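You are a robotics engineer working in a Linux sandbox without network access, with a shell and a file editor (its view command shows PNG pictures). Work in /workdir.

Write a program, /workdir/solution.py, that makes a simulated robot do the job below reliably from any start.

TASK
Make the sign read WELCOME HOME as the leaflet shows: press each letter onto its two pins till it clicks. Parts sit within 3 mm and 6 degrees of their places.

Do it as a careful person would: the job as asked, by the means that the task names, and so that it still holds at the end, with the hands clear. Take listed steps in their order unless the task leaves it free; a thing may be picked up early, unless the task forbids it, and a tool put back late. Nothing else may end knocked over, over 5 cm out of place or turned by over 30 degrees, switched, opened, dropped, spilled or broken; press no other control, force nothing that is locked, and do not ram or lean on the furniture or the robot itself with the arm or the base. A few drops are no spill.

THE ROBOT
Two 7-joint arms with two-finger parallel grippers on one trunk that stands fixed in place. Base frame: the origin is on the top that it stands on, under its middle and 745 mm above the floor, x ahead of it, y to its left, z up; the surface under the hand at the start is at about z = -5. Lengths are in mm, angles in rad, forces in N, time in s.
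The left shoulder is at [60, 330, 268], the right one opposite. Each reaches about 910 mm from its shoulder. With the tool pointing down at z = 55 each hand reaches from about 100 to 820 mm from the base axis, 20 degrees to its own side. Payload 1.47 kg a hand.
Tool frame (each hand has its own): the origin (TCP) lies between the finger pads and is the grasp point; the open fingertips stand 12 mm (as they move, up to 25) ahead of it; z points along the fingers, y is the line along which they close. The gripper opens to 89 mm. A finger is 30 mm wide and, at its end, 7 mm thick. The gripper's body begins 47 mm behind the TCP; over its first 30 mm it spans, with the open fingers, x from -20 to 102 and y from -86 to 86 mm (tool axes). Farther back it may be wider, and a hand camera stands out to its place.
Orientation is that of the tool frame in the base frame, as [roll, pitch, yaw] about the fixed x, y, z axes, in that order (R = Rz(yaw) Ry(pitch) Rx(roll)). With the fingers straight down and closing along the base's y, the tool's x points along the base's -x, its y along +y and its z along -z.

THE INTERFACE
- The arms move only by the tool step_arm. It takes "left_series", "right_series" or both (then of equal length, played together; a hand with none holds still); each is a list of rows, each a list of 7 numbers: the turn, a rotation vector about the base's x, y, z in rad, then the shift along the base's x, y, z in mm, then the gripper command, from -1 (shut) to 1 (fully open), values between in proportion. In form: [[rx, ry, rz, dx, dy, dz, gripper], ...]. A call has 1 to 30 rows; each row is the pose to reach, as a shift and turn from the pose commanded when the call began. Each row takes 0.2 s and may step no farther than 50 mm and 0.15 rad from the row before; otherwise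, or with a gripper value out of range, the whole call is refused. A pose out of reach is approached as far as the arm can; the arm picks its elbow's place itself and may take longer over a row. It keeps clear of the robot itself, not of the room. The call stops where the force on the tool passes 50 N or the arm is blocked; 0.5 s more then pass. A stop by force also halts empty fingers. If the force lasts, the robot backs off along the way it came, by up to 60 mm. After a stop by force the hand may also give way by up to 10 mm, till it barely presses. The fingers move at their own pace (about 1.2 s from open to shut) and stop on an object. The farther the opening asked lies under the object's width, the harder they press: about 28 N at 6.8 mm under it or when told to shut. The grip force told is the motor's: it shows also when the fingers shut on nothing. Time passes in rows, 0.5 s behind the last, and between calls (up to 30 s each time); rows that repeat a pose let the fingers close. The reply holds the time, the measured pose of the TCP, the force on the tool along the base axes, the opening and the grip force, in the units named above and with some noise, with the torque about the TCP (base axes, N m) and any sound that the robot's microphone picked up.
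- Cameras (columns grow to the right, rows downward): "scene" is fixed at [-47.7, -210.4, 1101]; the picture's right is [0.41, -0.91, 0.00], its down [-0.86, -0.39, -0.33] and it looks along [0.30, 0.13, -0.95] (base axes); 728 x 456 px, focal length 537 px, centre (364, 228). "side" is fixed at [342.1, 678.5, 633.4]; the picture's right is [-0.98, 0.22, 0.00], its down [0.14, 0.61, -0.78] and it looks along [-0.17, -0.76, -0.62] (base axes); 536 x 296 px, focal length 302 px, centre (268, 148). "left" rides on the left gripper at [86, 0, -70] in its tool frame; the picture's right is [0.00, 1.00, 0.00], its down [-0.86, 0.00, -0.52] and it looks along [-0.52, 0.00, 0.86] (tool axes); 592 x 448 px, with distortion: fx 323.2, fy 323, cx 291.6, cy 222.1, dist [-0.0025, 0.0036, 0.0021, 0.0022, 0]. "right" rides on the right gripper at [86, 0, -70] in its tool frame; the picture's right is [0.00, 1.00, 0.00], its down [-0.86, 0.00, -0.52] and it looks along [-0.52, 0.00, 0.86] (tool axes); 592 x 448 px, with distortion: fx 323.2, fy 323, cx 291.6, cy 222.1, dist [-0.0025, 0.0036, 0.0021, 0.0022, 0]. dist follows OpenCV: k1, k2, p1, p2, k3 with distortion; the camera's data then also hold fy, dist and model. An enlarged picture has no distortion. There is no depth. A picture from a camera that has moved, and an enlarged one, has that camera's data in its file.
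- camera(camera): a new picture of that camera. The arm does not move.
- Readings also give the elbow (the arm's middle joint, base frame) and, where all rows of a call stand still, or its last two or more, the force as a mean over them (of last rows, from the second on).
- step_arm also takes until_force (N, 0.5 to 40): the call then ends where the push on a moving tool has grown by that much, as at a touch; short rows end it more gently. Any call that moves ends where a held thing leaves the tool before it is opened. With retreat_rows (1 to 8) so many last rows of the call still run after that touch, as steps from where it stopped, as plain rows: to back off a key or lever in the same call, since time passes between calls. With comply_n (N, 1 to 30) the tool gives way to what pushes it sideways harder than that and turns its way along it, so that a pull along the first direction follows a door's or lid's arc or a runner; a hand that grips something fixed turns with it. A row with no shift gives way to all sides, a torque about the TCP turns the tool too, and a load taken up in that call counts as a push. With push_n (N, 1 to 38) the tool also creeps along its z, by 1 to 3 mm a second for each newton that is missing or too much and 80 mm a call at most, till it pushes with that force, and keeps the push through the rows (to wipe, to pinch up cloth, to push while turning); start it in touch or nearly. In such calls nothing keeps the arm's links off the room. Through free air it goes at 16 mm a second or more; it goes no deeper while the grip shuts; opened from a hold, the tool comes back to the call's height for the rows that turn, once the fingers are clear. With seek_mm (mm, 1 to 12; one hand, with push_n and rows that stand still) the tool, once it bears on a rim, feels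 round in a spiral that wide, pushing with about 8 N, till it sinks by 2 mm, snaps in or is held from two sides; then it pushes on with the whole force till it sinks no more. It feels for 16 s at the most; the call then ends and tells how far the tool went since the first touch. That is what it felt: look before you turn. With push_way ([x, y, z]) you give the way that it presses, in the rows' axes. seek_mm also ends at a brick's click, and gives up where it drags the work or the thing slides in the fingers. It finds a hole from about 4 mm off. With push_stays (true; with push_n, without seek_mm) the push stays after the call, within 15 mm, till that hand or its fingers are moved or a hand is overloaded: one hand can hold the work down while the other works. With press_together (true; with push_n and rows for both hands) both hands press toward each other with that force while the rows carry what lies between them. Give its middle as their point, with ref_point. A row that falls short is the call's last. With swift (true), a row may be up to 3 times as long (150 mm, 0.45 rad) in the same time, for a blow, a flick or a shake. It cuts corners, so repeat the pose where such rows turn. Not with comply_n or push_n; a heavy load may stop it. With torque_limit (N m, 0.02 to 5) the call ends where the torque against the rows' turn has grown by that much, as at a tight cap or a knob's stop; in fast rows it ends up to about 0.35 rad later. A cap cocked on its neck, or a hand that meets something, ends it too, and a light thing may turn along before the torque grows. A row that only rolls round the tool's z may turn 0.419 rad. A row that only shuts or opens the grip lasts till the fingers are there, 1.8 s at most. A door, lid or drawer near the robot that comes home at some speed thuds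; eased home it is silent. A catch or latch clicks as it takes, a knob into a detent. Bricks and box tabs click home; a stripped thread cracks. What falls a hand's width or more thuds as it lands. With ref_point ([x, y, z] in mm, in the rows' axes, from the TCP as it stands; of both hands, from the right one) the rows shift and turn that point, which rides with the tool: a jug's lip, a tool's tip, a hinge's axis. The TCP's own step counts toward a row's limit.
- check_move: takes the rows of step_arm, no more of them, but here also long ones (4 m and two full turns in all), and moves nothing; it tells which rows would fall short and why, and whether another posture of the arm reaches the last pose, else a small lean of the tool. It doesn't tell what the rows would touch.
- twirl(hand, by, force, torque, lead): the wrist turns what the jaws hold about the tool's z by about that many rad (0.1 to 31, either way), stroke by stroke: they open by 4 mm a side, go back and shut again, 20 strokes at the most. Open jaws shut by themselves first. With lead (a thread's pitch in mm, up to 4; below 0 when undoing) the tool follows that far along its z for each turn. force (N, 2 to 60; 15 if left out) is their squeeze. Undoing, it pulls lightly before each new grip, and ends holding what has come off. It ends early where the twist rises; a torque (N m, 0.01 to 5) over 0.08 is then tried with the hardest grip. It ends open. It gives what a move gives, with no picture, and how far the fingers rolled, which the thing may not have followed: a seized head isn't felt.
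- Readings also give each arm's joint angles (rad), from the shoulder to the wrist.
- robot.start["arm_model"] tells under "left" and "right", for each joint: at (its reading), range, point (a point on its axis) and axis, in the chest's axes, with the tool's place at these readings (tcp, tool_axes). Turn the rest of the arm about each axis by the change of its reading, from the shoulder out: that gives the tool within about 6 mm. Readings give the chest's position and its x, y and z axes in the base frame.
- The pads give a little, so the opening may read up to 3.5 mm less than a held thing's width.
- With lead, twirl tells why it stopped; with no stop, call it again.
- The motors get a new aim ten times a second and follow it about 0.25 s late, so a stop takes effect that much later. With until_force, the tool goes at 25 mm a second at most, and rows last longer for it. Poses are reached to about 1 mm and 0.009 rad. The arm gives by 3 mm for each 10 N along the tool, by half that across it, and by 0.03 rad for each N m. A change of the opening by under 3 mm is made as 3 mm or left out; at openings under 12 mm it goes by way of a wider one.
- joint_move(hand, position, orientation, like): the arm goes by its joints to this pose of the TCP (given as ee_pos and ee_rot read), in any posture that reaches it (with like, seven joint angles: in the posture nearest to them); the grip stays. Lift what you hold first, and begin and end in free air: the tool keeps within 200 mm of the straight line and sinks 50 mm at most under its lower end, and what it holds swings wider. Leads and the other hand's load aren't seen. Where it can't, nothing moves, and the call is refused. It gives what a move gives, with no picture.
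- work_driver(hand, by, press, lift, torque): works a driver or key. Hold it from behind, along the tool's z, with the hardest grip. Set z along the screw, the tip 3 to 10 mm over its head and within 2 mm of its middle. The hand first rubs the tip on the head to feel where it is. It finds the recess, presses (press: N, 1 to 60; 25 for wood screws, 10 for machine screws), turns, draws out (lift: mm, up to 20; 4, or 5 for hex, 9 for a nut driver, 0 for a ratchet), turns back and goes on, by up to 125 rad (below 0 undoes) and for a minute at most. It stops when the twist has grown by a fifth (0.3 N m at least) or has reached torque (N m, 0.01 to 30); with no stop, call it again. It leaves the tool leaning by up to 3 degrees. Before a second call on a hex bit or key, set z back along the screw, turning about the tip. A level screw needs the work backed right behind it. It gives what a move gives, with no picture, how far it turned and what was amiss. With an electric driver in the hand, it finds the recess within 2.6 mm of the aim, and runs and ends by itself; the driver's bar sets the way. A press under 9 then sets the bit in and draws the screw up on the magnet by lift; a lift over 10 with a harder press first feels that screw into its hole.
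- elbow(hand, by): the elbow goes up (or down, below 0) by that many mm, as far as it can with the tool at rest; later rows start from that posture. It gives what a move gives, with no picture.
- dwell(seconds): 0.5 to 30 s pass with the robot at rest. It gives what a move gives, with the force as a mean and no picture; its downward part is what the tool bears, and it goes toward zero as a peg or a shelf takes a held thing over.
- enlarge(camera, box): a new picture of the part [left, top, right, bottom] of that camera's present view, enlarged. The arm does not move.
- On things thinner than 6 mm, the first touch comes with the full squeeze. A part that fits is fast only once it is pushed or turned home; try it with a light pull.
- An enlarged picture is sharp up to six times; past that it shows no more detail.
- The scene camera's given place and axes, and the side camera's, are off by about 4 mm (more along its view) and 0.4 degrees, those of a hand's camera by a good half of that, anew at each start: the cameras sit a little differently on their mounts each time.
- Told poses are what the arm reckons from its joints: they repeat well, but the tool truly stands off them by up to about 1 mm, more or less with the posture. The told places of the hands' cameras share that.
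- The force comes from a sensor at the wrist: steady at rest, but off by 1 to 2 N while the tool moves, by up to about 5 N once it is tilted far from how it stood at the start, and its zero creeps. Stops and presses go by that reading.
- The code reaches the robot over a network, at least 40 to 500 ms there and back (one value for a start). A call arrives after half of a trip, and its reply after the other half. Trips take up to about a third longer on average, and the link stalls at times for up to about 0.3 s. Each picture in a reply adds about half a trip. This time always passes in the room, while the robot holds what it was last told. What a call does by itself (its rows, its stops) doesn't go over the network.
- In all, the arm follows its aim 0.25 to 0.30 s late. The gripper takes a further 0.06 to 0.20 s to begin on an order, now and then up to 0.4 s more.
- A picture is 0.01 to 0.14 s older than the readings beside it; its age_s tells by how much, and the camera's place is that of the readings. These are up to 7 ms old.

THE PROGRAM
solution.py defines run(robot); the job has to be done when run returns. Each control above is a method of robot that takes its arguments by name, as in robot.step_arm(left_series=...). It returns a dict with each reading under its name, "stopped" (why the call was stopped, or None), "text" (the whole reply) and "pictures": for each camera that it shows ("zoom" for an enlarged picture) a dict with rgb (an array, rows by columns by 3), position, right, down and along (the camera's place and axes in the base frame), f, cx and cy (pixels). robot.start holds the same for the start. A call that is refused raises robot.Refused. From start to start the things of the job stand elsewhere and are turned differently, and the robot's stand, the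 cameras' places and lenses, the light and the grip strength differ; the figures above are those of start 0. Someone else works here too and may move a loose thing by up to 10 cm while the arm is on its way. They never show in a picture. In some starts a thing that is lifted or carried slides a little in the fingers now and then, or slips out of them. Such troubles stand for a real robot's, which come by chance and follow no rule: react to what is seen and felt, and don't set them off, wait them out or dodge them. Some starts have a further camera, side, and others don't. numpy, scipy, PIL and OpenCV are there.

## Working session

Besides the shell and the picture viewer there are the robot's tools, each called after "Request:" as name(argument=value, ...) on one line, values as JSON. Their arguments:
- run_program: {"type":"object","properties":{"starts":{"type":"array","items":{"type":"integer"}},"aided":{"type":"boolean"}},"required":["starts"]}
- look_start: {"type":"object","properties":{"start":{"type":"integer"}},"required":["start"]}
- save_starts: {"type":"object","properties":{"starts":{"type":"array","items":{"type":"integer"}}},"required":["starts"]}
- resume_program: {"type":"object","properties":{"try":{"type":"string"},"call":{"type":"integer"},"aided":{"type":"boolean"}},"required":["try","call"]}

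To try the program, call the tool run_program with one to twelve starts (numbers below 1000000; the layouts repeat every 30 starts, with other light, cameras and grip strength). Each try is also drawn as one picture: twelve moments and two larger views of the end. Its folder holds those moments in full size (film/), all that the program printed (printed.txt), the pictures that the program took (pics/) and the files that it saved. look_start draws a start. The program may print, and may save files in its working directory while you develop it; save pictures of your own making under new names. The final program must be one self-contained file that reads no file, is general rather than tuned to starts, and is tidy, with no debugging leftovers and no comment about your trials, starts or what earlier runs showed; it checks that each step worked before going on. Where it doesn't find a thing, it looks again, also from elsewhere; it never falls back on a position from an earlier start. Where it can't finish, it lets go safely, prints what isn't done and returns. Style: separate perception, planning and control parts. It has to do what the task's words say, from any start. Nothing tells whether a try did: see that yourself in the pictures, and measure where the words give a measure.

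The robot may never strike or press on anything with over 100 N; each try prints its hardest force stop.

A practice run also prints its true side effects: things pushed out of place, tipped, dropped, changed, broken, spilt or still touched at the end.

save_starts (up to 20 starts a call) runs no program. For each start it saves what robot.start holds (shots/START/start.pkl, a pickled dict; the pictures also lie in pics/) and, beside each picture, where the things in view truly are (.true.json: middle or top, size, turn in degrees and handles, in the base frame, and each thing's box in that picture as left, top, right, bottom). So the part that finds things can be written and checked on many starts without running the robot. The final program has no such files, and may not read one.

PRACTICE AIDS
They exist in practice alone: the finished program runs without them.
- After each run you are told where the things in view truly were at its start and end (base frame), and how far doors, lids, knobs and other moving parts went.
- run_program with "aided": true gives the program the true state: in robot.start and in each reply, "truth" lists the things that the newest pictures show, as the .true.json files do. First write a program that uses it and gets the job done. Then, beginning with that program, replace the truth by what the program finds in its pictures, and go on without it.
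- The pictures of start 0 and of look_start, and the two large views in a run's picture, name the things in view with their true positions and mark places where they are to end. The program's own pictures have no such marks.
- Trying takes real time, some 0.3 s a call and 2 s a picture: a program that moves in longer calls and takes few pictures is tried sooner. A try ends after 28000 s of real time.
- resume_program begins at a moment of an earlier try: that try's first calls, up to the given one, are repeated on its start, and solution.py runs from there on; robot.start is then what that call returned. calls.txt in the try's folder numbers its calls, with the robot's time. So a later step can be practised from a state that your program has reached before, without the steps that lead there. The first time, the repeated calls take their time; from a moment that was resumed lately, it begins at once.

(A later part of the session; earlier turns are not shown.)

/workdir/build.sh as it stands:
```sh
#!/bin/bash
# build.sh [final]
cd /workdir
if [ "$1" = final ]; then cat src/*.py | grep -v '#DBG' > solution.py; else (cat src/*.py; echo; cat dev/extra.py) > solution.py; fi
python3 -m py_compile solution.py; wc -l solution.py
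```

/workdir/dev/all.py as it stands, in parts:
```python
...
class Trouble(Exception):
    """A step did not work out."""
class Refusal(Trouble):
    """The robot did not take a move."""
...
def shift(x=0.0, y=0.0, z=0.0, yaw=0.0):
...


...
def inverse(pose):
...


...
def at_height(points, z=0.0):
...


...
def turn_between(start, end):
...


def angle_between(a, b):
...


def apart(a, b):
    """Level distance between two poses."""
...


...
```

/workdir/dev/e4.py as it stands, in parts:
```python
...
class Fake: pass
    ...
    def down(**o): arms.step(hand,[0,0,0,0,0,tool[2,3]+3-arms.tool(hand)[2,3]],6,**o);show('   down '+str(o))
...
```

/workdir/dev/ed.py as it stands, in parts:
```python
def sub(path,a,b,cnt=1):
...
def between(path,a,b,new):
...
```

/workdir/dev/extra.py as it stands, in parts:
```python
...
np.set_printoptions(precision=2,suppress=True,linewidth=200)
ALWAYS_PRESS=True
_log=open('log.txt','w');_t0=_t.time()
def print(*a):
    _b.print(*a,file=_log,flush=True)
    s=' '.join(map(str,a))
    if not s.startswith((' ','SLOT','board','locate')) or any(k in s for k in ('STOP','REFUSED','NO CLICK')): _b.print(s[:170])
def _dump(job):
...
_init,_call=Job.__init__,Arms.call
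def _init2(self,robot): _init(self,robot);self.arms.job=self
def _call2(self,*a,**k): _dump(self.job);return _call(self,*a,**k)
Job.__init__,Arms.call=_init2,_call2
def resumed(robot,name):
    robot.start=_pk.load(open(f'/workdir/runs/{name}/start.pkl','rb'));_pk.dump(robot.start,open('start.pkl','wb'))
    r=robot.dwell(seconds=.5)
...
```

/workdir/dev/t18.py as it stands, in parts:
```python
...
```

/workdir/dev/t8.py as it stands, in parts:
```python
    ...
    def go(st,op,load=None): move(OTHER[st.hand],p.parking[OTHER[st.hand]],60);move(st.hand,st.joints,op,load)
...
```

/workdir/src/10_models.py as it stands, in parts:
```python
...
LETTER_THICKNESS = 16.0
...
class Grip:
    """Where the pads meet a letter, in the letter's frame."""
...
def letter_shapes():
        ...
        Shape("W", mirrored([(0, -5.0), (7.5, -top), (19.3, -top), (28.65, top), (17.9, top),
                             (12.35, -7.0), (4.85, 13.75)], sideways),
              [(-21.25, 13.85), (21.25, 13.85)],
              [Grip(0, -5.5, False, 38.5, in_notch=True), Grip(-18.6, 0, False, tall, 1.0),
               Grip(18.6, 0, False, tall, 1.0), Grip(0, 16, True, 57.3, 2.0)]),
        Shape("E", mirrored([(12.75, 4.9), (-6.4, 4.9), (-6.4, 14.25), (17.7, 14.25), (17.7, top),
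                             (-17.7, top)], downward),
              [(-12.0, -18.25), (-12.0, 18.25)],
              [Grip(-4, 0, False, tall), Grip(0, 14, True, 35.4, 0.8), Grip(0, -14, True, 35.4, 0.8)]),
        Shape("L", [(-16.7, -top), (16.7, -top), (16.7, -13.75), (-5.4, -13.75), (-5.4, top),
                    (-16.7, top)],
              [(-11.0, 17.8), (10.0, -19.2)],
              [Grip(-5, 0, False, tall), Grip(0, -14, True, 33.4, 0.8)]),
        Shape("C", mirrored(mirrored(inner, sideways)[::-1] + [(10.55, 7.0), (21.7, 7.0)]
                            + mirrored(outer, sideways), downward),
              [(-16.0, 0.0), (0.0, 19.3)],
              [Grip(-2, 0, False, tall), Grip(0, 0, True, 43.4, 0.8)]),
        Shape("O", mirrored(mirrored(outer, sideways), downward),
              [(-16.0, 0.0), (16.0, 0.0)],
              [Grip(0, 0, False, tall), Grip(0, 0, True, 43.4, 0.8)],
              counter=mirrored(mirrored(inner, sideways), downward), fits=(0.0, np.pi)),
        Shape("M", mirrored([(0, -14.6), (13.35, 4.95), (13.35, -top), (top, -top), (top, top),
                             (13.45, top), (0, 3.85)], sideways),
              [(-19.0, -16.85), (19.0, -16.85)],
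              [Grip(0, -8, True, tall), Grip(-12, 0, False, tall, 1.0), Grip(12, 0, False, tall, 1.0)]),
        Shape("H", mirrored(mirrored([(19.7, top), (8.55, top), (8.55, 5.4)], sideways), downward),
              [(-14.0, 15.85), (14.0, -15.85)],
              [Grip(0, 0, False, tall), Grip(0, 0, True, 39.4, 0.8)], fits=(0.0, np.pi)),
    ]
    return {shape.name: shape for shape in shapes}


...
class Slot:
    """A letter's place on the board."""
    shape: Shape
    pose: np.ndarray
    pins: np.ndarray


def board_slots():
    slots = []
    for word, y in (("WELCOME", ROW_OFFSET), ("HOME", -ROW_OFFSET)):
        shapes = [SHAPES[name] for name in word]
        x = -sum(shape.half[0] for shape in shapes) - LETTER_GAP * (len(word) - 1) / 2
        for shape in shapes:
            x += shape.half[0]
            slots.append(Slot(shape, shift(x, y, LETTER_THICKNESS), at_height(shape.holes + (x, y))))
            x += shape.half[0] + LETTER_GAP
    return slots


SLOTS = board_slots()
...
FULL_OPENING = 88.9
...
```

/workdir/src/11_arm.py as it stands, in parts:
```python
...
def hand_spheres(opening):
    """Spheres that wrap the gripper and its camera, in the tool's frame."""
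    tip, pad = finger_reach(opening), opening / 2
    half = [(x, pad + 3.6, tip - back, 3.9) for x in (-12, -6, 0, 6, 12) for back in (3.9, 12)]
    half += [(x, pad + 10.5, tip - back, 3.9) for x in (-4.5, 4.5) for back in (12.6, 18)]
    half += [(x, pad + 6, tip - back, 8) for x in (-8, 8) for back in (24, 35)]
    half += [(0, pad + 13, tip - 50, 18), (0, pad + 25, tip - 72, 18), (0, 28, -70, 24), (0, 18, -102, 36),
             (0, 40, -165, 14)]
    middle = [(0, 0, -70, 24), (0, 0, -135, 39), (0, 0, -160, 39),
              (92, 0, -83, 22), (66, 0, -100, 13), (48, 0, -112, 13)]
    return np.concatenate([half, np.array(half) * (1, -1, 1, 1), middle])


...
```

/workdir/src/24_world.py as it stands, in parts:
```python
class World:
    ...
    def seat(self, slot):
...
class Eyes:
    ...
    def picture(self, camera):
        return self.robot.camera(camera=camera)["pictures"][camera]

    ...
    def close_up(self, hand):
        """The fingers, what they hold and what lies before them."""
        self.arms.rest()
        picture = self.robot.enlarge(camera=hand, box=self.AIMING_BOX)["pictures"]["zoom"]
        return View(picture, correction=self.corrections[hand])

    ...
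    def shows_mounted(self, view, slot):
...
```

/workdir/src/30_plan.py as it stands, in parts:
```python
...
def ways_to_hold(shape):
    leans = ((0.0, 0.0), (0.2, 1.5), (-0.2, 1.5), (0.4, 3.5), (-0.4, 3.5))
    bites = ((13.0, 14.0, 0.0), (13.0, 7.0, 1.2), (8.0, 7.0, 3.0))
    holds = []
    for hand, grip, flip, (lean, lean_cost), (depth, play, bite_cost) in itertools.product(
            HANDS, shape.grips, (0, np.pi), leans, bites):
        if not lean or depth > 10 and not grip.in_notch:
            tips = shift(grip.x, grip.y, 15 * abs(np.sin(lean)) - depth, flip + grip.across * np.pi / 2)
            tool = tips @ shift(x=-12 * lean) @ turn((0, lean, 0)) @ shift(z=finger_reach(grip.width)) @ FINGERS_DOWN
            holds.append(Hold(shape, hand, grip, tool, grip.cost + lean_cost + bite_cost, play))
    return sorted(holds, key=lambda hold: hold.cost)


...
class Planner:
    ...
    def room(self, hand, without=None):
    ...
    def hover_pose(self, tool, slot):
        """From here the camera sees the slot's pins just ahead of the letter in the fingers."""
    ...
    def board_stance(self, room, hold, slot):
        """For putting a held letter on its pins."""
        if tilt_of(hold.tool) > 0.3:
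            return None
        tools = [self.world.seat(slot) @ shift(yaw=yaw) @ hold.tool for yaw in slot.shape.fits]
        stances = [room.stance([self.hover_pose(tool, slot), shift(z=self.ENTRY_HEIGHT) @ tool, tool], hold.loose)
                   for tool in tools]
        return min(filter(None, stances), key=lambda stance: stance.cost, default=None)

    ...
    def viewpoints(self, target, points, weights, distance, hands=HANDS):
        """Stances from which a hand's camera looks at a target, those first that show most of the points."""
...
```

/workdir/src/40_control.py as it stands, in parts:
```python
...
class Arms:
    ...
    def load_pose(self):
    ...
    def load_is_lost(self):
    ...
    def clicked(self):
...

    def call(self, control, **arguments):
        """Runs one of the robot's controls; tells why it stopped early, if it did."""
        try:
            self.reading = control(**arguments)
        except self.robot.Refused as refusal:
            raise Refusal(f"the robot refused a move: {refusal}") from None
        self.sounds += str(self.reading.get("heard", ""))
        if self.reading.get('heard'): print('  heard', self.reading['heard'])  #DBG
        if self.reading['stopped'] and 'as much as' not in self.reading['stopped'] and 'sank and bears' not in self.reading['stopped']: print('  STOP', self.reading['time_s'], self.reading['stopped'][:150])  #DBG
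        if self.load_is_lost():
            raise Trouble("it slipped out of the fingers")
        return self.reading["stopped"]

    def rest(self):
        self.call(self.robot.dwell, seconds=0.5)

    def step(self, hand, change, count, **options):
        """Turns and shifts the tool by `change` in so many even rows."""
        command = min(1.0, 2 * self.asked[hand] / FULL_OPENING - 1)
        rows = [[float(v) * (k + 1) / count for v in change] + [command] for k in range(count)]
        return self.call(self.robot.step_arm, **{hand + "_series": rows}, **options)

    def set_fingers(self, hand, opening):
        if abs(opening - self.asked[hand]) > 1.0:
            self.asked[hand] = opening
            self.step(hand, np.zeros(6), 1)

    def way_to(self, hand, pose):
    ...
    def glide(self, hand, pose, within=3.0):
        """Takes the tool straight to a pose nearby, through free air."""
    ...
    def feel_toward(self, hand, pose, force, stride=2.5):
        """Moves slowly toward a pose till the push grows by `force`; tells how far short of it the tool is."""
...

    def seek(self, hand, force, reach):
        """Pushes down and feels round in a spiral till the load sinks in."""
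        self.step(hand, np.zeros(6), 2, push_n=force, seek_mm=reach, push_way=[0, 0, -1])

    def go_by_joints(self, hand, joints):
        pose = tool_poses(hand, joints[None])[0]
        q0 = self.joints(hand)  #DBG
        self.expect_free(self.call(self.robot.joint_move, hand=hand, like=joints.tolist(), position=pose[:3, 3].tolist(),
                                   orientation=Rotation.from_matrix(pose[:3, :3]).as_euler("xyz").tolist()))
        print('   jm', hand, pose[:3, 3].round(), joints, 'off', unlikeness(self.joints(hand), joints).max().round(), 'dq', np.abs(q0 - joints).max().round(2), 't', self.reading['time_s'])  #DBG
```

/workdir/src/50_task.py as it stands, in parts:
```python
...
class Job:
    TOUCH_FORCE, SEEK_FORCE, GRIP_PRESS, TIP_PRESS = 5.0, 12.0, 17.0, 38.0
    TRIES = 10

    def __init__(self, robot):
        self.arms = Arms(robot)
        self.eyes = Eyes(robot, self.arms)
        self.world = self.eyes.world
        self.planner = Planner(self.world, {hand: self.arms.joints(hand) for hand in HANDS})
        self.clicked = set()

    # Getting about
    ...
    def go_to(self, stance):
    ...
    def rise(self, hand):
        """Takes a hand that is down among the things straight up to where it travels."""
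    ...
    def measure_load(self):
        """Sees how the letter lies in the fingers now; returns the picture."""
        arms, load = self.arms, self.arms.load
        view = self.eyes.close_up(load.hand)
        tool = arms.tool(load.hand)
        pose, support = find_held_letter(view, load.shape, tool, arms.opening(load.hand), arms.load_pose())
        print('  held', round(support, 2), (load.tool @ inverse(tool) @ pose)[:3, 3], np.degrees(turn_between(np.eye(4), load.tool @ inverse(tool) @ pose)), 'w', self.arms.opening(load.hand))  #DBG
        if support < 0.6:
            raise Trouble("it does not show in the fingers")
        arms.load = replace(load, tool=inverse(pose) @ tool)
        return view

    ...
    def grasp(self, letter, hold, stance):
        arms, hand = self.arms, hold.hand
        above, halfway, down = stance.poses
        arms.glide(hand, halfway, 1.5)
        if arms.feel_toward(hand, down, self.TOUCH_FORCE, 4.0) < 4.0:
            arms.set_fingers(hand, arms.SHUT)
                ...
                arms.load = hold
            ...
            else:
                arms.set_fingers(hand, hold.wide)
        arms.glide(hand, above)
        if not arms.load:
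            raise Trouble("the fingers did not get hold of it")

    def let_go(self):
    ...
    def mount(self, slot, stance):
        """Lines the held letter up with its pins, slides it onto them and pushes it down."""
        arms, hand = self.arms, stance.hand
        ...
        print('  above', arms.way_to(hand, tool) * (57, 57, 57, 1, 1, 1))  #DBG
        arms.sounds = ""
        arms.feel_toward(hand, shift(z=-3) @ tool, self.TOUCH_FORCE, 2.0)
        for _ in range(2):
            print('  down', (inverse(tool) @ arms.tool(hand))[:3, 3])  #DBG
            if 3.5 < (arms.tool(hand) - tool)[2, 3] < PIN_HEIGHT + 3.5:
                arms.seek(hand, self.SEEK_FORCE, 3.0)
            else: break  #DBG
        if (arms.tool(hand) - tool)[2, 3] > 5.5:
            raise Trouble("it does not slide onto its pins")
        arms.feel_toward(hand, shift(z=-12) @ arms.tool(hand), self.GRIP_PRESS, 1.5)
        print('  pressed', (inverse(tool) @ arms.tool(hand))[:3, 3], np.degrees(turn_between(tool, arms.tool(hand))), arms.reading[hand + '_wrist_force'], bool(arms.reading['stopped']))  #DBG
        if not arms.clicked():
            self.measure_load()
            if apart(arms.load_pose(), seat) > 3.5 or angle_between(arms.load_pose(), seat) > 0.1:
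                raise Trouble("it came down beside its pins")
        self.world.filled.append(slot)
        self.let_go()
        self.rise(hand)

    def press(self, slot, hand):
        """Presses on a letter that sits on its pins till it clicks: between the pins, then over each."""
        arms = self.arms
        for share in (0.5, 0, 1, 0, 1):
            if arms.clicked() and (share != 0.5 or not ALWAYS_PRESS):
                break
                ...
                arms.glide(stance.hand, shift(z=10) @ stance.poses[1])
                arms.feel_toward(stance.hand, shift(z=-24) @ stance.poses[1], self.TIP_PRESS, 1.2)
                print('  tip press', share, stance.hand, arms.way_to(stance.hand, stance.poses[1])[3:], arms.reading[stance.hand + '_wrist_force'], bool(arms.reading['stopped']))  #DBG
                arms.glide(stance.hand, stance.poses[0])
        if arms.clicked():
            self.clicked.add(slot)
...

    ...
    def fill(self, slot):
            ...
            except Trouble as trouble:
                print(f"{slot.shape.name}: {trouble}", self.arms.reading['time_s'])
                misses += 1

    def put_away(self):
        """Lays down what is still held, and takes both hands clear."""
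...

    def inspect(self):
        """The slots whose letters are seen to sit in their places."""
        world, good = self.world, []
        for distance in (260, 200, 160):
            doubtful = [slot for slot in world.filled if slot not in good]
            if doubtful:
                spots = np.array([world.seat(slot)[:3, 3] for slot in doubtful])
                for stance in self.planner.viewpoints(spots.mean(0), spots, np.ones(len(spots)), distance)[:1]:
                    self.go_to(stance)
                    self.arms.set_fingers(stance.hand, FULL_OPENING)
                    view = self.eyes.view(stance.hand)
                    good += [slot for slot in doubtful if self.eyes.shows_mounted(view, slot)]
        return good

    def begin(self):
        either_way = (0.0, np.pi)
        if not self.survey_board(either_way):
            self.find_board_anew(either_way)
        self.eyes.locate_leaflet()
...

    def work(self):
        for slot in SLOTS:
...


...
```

View /workdir/dev/m.png

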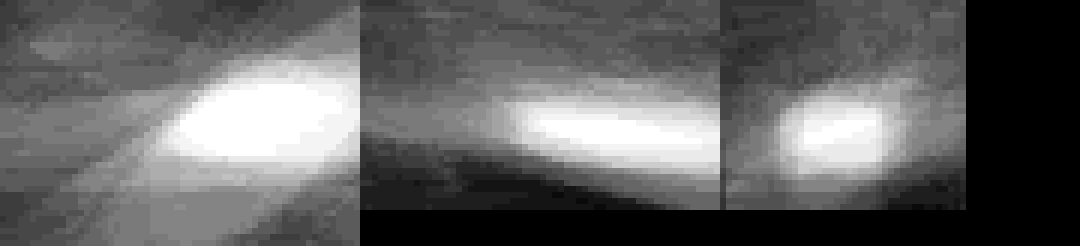

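```bash
cd /workdir/dev && tail -1 ../runs/013_start22/printed.txt; ls -la --time-style=full-iso ../runs/013_start22/ ../runs/013_start5 | cut -c25-; cat > p.py <<'E'
from ed import *
sub('11_arm.py','''             (0, 40, -165, 14)]''','''             (0, 40, -165, 14), (-44, 8, -122, 17), (-44, 8, -100, 17)]''')
sub('10_models.py','Grip(-12, 0, False, tall, 1.0), Grip(12, 0, False, tall, 1.0)','Grip(-15, 0, False, tall, 1.0), Grip(15, 0, False, tall, 1.0)')
sub('10_models.py','[Grip(-4, 0, False, tall), Grip(0, 14','[Grip(-6, 0, False, tall), Grip(0, 14')
sub('30_plan.py','bites = ((13.0, 14.0, 0.0), (13.0, 7.0, 1.2), (8.0, 7.0, 3.0))','bites = ((13.0, 14.0, 0.0), (10.5, 14.0, 0.7), (13.0, 7.0, 1.2), (10.5, 7.0, 1.9), (7.0, 7.0, 3.0))')
sub('30_plan.py','''        stances = [room.stance([self.hover_pose(tool, slot), shift(z=self.ENTRY_HEIGHT) @ tool, tool], hold.loose)
                   for tool in tools]''','''        runs = [[self.hover_pose(tool, slot), shift(z=self.ENTRY_HEIGHT) @ tool, shift(z=3) @ tool] for tool in tools]
        stances = [room.stance(poses, hold.loose) for poses in runs]''')
between('40_control.py','    def call(self','    def rest(','''    def listen(self, reply):
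        self.sounds += str(reply.get("heard", ""))
        if reply.get('heard'): print('  heard', reply['heard'], reply['time_s'])  #DBG
        return reply

    def call(self, control, **arguments):
        """Runs one of the robot's controls; tells why it stopped early, if it did."""
        try:
            self.reading = self.listen(control(**arguments))
        except self.robot.Refused as refusal:
            raise Refusal(f"the robot refused a move: {refusal}") from None
        if self.reading['stopped'] and 'as much as' not in self.reading['stopped'] and 'sank and bears' not in self.reading['stopped']: print('  STOP', self.reading['time_s'], self.reading['stopped'][:150])  #DBG
        if self.load_is_lost():
            raise Trouble("it slipped out of the fingers")
        return self.reading["stopped"]

''')
between('40_control.py','    def step(self','    def set_fingers','''    def follow(self, hand, changes, **options):
        """Runs rows of turns and shifts, all from where the tool stands now."""
        command = min(1.0, 2 * self.asked[hand] / FULL_OPENING - 1)
        rows = [[*map(float, change), command] for change in changes]
        return self.call(self.robot.step_arm, **{hand + "_series": rows}, **options)

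    def step(self, hand, change, count, **options):
        """Turns and shifts the tool by `change` in so many even rows."""
        return self.follow(hand, np.outer(np.arange(1, count + 1) / count, change), **options)

''')
between('40_control.py','    def seek(self','    def go_by_joints','''    def wiggle(self, hand):
        """Bears down lightly and rubs the load to and fro in a small star."""
        star = [(0, 0, 0.01 * np.sin(1.6 * k), 2.1 * np.cos(2.62 * k), 2.1 * np.sin(2.62 * k), 0) for k in range(6)]
        self.follow(hand, [*np.repeat(star, 2, 0), np.zeros(6)], push_n=3.5, push_way=[0, 0, -1])

    def seek(self, hand):
        """Bears down lightly and feels round in a spiral till the load sinks in."""
        self.step(hand, np.zeros(6), 2, push_n=5.0, seek_mm=2.5, push_way=[0, 0, -1])

''')
sub('24_world.py','return self.robot.camera(camera=camera)["pictures"][camera]','return self.arms.listen(self.robot.camera(camera=camera))["pictures"][camera]')
sub('24_world.py','picture = self.robot.enlarge(camera=hand, box=self.AIMING_BOX)["pictures"]["zoom"]','picture = self.arms.listen(self.robot.enlarge(camera=hand, box=self.AIMING_BOX))["pictures"]["zoom"]')
sub('50_task.py','TOUCH_FORCE, SEEK_FORCE, GRIP_PRESS, TIP_PRESS = 5.0, 12.0, 17.0, 38.0','TOUCH_FORCE, PIN_FORCE, PRESS_FORCE = 5.0, 4.0, 38.0')
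sub('50_task.py','self.TIP_PRESS','self.PRESS_FORCE')
sub('50_task.py','if support < 0.6:','if support < 0.75:')
sub('50_task.py',"if arms.clicked() and (share != 0.5 or not ALWAYS_PRESS):","if arms.clicked():")
sub('50_task.py','''                arms.set_fingers(hand, hold.wide)
        arms.glide(hand, above)
''','''                arms.set_fingers(hand, hold.wide)
        else: print('  STOP short', arms.way_to(hand, down)[3:], arms.reading['text'][:1500])  #DBG
        arms.glide(hand, above)
''')
between('50_task.py','''        arms.sounds = ""
''','    def press(self','''        arms.sounds = ""
        self.slide_on(hand, shift(z=1.0) @ tool)
        if not arms.clicked():
            self.measure_load()
            pose = arms.load_pose()
            print('  sits', (pose - seat)[:3, 3], np.degrees(turn_between(seat, pose)))  #DBG
            if apart(pose, seat) > 3.5 or (pose - seat)[2, 3] > 5.0 or angle_between(pose, seat) > 0.1:
                raise Trouble("it did not slide onto its pins")
        self.world.filled.append(slot)
        self.let_go()
        self.rise(hand)

    def slide_on(self, hand, tool):
        """Lowers the tool to a pose, working the held letter over the pins' tips where it catches on them."""
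        arms = self.arms
        for ease in (arms.wiggle, arms.wiggle, arms.seek):
            arms.feel_toward(hand, tool, self.PIN_FORCE, 2.0)
            print('  down', (inverse(tool) @ arms.tool(hand))[:3, 3], arms.reading[hand + '_wrist_force'])  #DBG
            if (arms.tool(hand) - tool)[2, 3] < 3.0:
                return
            ease(hand)

''')
sub('50_task.py','"""Lines the held letter up with its pins, slides it onto them and pushes it down."""','"""Lines the held letter up with its pins, slides it onto them and lets go."""')
between('50_task.py','    def inspect(self','    def begin','''    def inspect(self):
        """Looks the sign over, and counts the letters that do not show in their places as still to do."""
        world = self.world
        doubtful = list(world.filled)
        for distance in (260, 200, 160, 230):
            if doubtful:
                spots = np.array([world.seat(slot)[:3, 3] for slot in doubtful])
                for stance in self.planner.viewpoints(spots.mean(0), spots, np.ones(len(spots)), distance)[:1]:
                    self.go_to(stance)
                    self.arms.set_fingers(stance.hand, FULL_OPENING)
                    view = self.eyes.view(stance.hand)
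                    doubtful = [slot for slot in doubtful if not self.eyes.shows_mounted(view, slot)]
        print('RESULT', len(world.filled) - len(doubtful), len(self.clicked), self.arms.reading['time_s'])  #DBG
        for slot in doubtful:
            world.filled.remove(slot)
            self.clicked.discard(slot)

''')
between('50_task.py','    def work(self',None,'''    def to_do(self):
        return [slot for slot in SLOTS if slot not in self.clicked]

    def work(self):
        for _ in range(self.ROUNDS):
            for slot in self.to_do():
                print('SLOT', slot.shape.name, self.arms.reading['time_s'])  #DBG
                self.fill(slot)
                if self.arms.load:
                    self.put_away()
            self.inspect()
            if not self.to_do():
                return
        raise Trouble("no further try is left")


def run(robot):
    try:
        job = Job(robot)
    except Trouble as trouble:
        print(f"No letter is put on: {trouble}.")
        return
    try:
        job.begin()
        job.work()
        print("The sign reads WELCOME HOME.")
    except Trouble as trouble:
        print(f"Not clicked on: {', '.join(slot.name for slot in job.to_do()) or 'nothing'} ({trouble}).")
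    job.put_away()
''')
sub('50_task.py','    TRIES = 10\n','    TRIES, ROUNDS = 10, 2\n')
sub('50_task.py','''                print(f"{slot.shape.name}: {trouble}", self.arms.reading['time_s'])
''','''                print(f"Trouble with {slot.name}: {trouble}.")
''')
sub('10_models.py','''    """A letter's place on the board."""
''','''    """A letter's place on the board."""
    name: str
''')
sub('10_models.py','''        for shape in shapes:
            x += shape.half[0]
            slots.append(Slot(shape, shift(x, y, LETTER_THICKNESS), at_height(shape.holes + (x, y))))''','''        for number, shape in enumerate(shapes, 1):
            x += shape.half[0]
            slots.append(Slot(f"{shape.name} (letter {number} of {word})", shape, shift(x, y, LETTER_THICKNESS),
                              at_height(shape.holes + (x, y))))''')
s=open('extra.py').read()
s=s.replace("ALWAYS_PRESS=True\n","_now=[0]\n").replace("""    _b.print(*a,file=_log,flush=True)
""","""    if str(a[0]).startswith('Trouble'): a=(a[0][13:].replace('letter ','',1).replace(' of WELCOME','w').replace(' of HOME','h'),_now[0])
    _b.print(*a,file=_log,flush=True)
""").replace("def _call2(self,*a,**k): _dump(self.job);return _call(self,*a,**k)","""def _call2(self,*a,**k):
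    _dump(self.job)
    try: return _call(self,*a,**k)
    finally: _now[0]=self.reading['time_s']""")
open('extra.py','w').write(s)
E
python3 p.py && python3 t18.py && cat t8.py
```

```text
real 1403 cpu 56


t    4096 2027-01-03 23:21:40.735985619 +0000 .
t    4096 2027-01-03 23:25:33.951994142 +0000 ..
t    8802 1970-01-01 00:00:00.000000000 +0000 calls.txt
t    4096 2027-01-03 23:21:40.703985617 +0000 film
t 1659810 1970-01-01 00:00:00.000000000 +0000 film.png
t   22909 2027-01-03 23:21:07.804341070 +0000 log.txt
t    4096 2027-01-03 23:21:02.506551595 +0000 pics
t     485 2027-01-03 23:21:07.804341070 +0000 printed.txt
t   93816 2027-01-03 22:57:44.151626464 +0000 solution.py
t 3068397 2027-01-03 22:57:44.870430011 +0000 start.pkl
t  828332 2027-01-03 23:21:05.624863639 +0000 states.pkl



t    4096 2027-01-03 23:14:07.607969057 +0000 .
t    4096 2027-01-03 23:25:33.951994142 +0000 ..
t    7433 1970-01-01 00:00:00.000000000 +0000 calls.txt
t    4096 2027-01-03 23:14:07.547969055 +0000 film
t 1468973 1970-01-01 00:00:00.000000000 +0000 film.png
t   20188 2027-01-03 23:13:38.728280917 +0000 log.txt
t    4096 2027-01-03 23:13:34.433457853 +0000 pics
t     273 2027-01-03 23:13:38.728280917 +0000 printed.txt
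t   93816 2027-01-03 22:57:45.577103139 +0000 solution.py
t 3068399 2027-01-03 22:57:46.327933192 +0000 start.pkl
t  709052 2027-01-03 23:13:36.795967931 +0000 states.pkl
556.3 (array([27.44]), array([41.96])) 33.44179643305969 76 3 52.208655793436805 52 48
558.3 (array([27.12]), array([43.37])) 33.1179614282925 76 3 52.208655793436805 52 48
559.9 (array([26.]), array([17.3])) 32.00249863392054 76 2 52.27215212902868 52 48
561.2 (array([25.8]), array([10.77])) 31.798305766644262 76 2 52.29103166969605 52 48
562.5 (array([24.93]), array([41.92])) 30.927027859781887 76 3 52.21041283729306 52 48
566.2 (array([42.73]), array([42.02])) 54.700074118424766 80 9 48.73103629434782 47 48
567.8 (array([41.95]), array([16.56])) 55.57800054013822 81 4 48.72100893340122 47 48
569.9 (array([18.17]), array([4.35])) 54.39977222910687 81 3 48.64385872378679 47 48
[ 0  8 15 25 31 41 49 57]
# dry planning with the true layout
from lib import *
TT=pickle.load(open('tables.pkl','rb'))
for s in map(int,sys.argv[1:]):
    t=truth(s);d=start(s);w=World(TT[s].copy(),t['leaflet'],t['board']);w.set_board(t['board']);w.unseen[:]=False
    w.loose=[Letter(SHAPES[n],P,1,2) for n,P in t['letters']];Q={h:np.array(d[h+'_joint angles']) for h in HANDS}
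    t0=time.time();p=Planner(w,Q);out=[];tr=0;nr=0;legs=0
    S=Router.search
    def cnt(self):
        global nr;nr+=1;return S(self)
    Router.search=cnt
    def move(h,q,op,load=None):
        global tr,legs
        if abs(Q[h]-q).max()<.02:return
        r=hand_spheres(op);t1=time.time()
        if load:r=np.r_[r,load.shape.spheres(inverse(load.tool))]
        try: legs+=len(Router(Room(h,w,Q[OTHER[h]]),r,Q[h],q).route())
        except Trouble: out.append('NOROUTE')
        Q[h]=q;tr+=time.time()-t1
    def go(st,op,load=None): move(OTHER[st.hand],p.parking[OTHER[st.hand]],60);move(st.hand,st.joints,op,load)
    pins=apply(w.board,w.free_pins());st=p.viewpoints(pins.mean(0),pins,np.ones(22),270)[0];go(st,88.9);out.append(f'v{p.room(st.hand).sees(st.joints,pins).sum()}')
    for k in SLOTS:
        o=k.shape.name
        try:
          for it in range(4):
            pl=p.pick(k)
            if not pl: o+='-NONE' if any(l.shape is k.shape for l in w.loose) else '-hidden';break
            c,l,h,st=pl;o+=f' {h.hand[0]}{st.cost:.0f}'+(f'/h{h.cost:.1f}' if h.cost>1 else '');go(st,h.wide);w.loose.remove(l)
            st=p.board_stance(p.room(h.hand),h,k)
            if st and st.cost<min(p.mounting_costs(k).values())+p.REGRIP_COST: go(st,h.grip.width,h);o+=f'>{st.cost:.0f}';break
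            P,st=p.lay_down(h,l.pose[:3,3],k);go(st,h.grip.width,h);w.loose.append(Letter(k.shape,P,1,2));o+=f'_LAY{st.cost:.0f}'
        except Trouble as e:o+=' TROUBLE '+str(e)
        w.filled.append(k);out.append(o)
    Router.search=S
    print(s,f'{time.time()-t0:.0f}s route {tr:.0f}s rrt {nr} legs {legs} |',', '.join(out),flush=True)
```

```bash
cd /workdir && ./build.sh
```

```text
1974 solution.py
```

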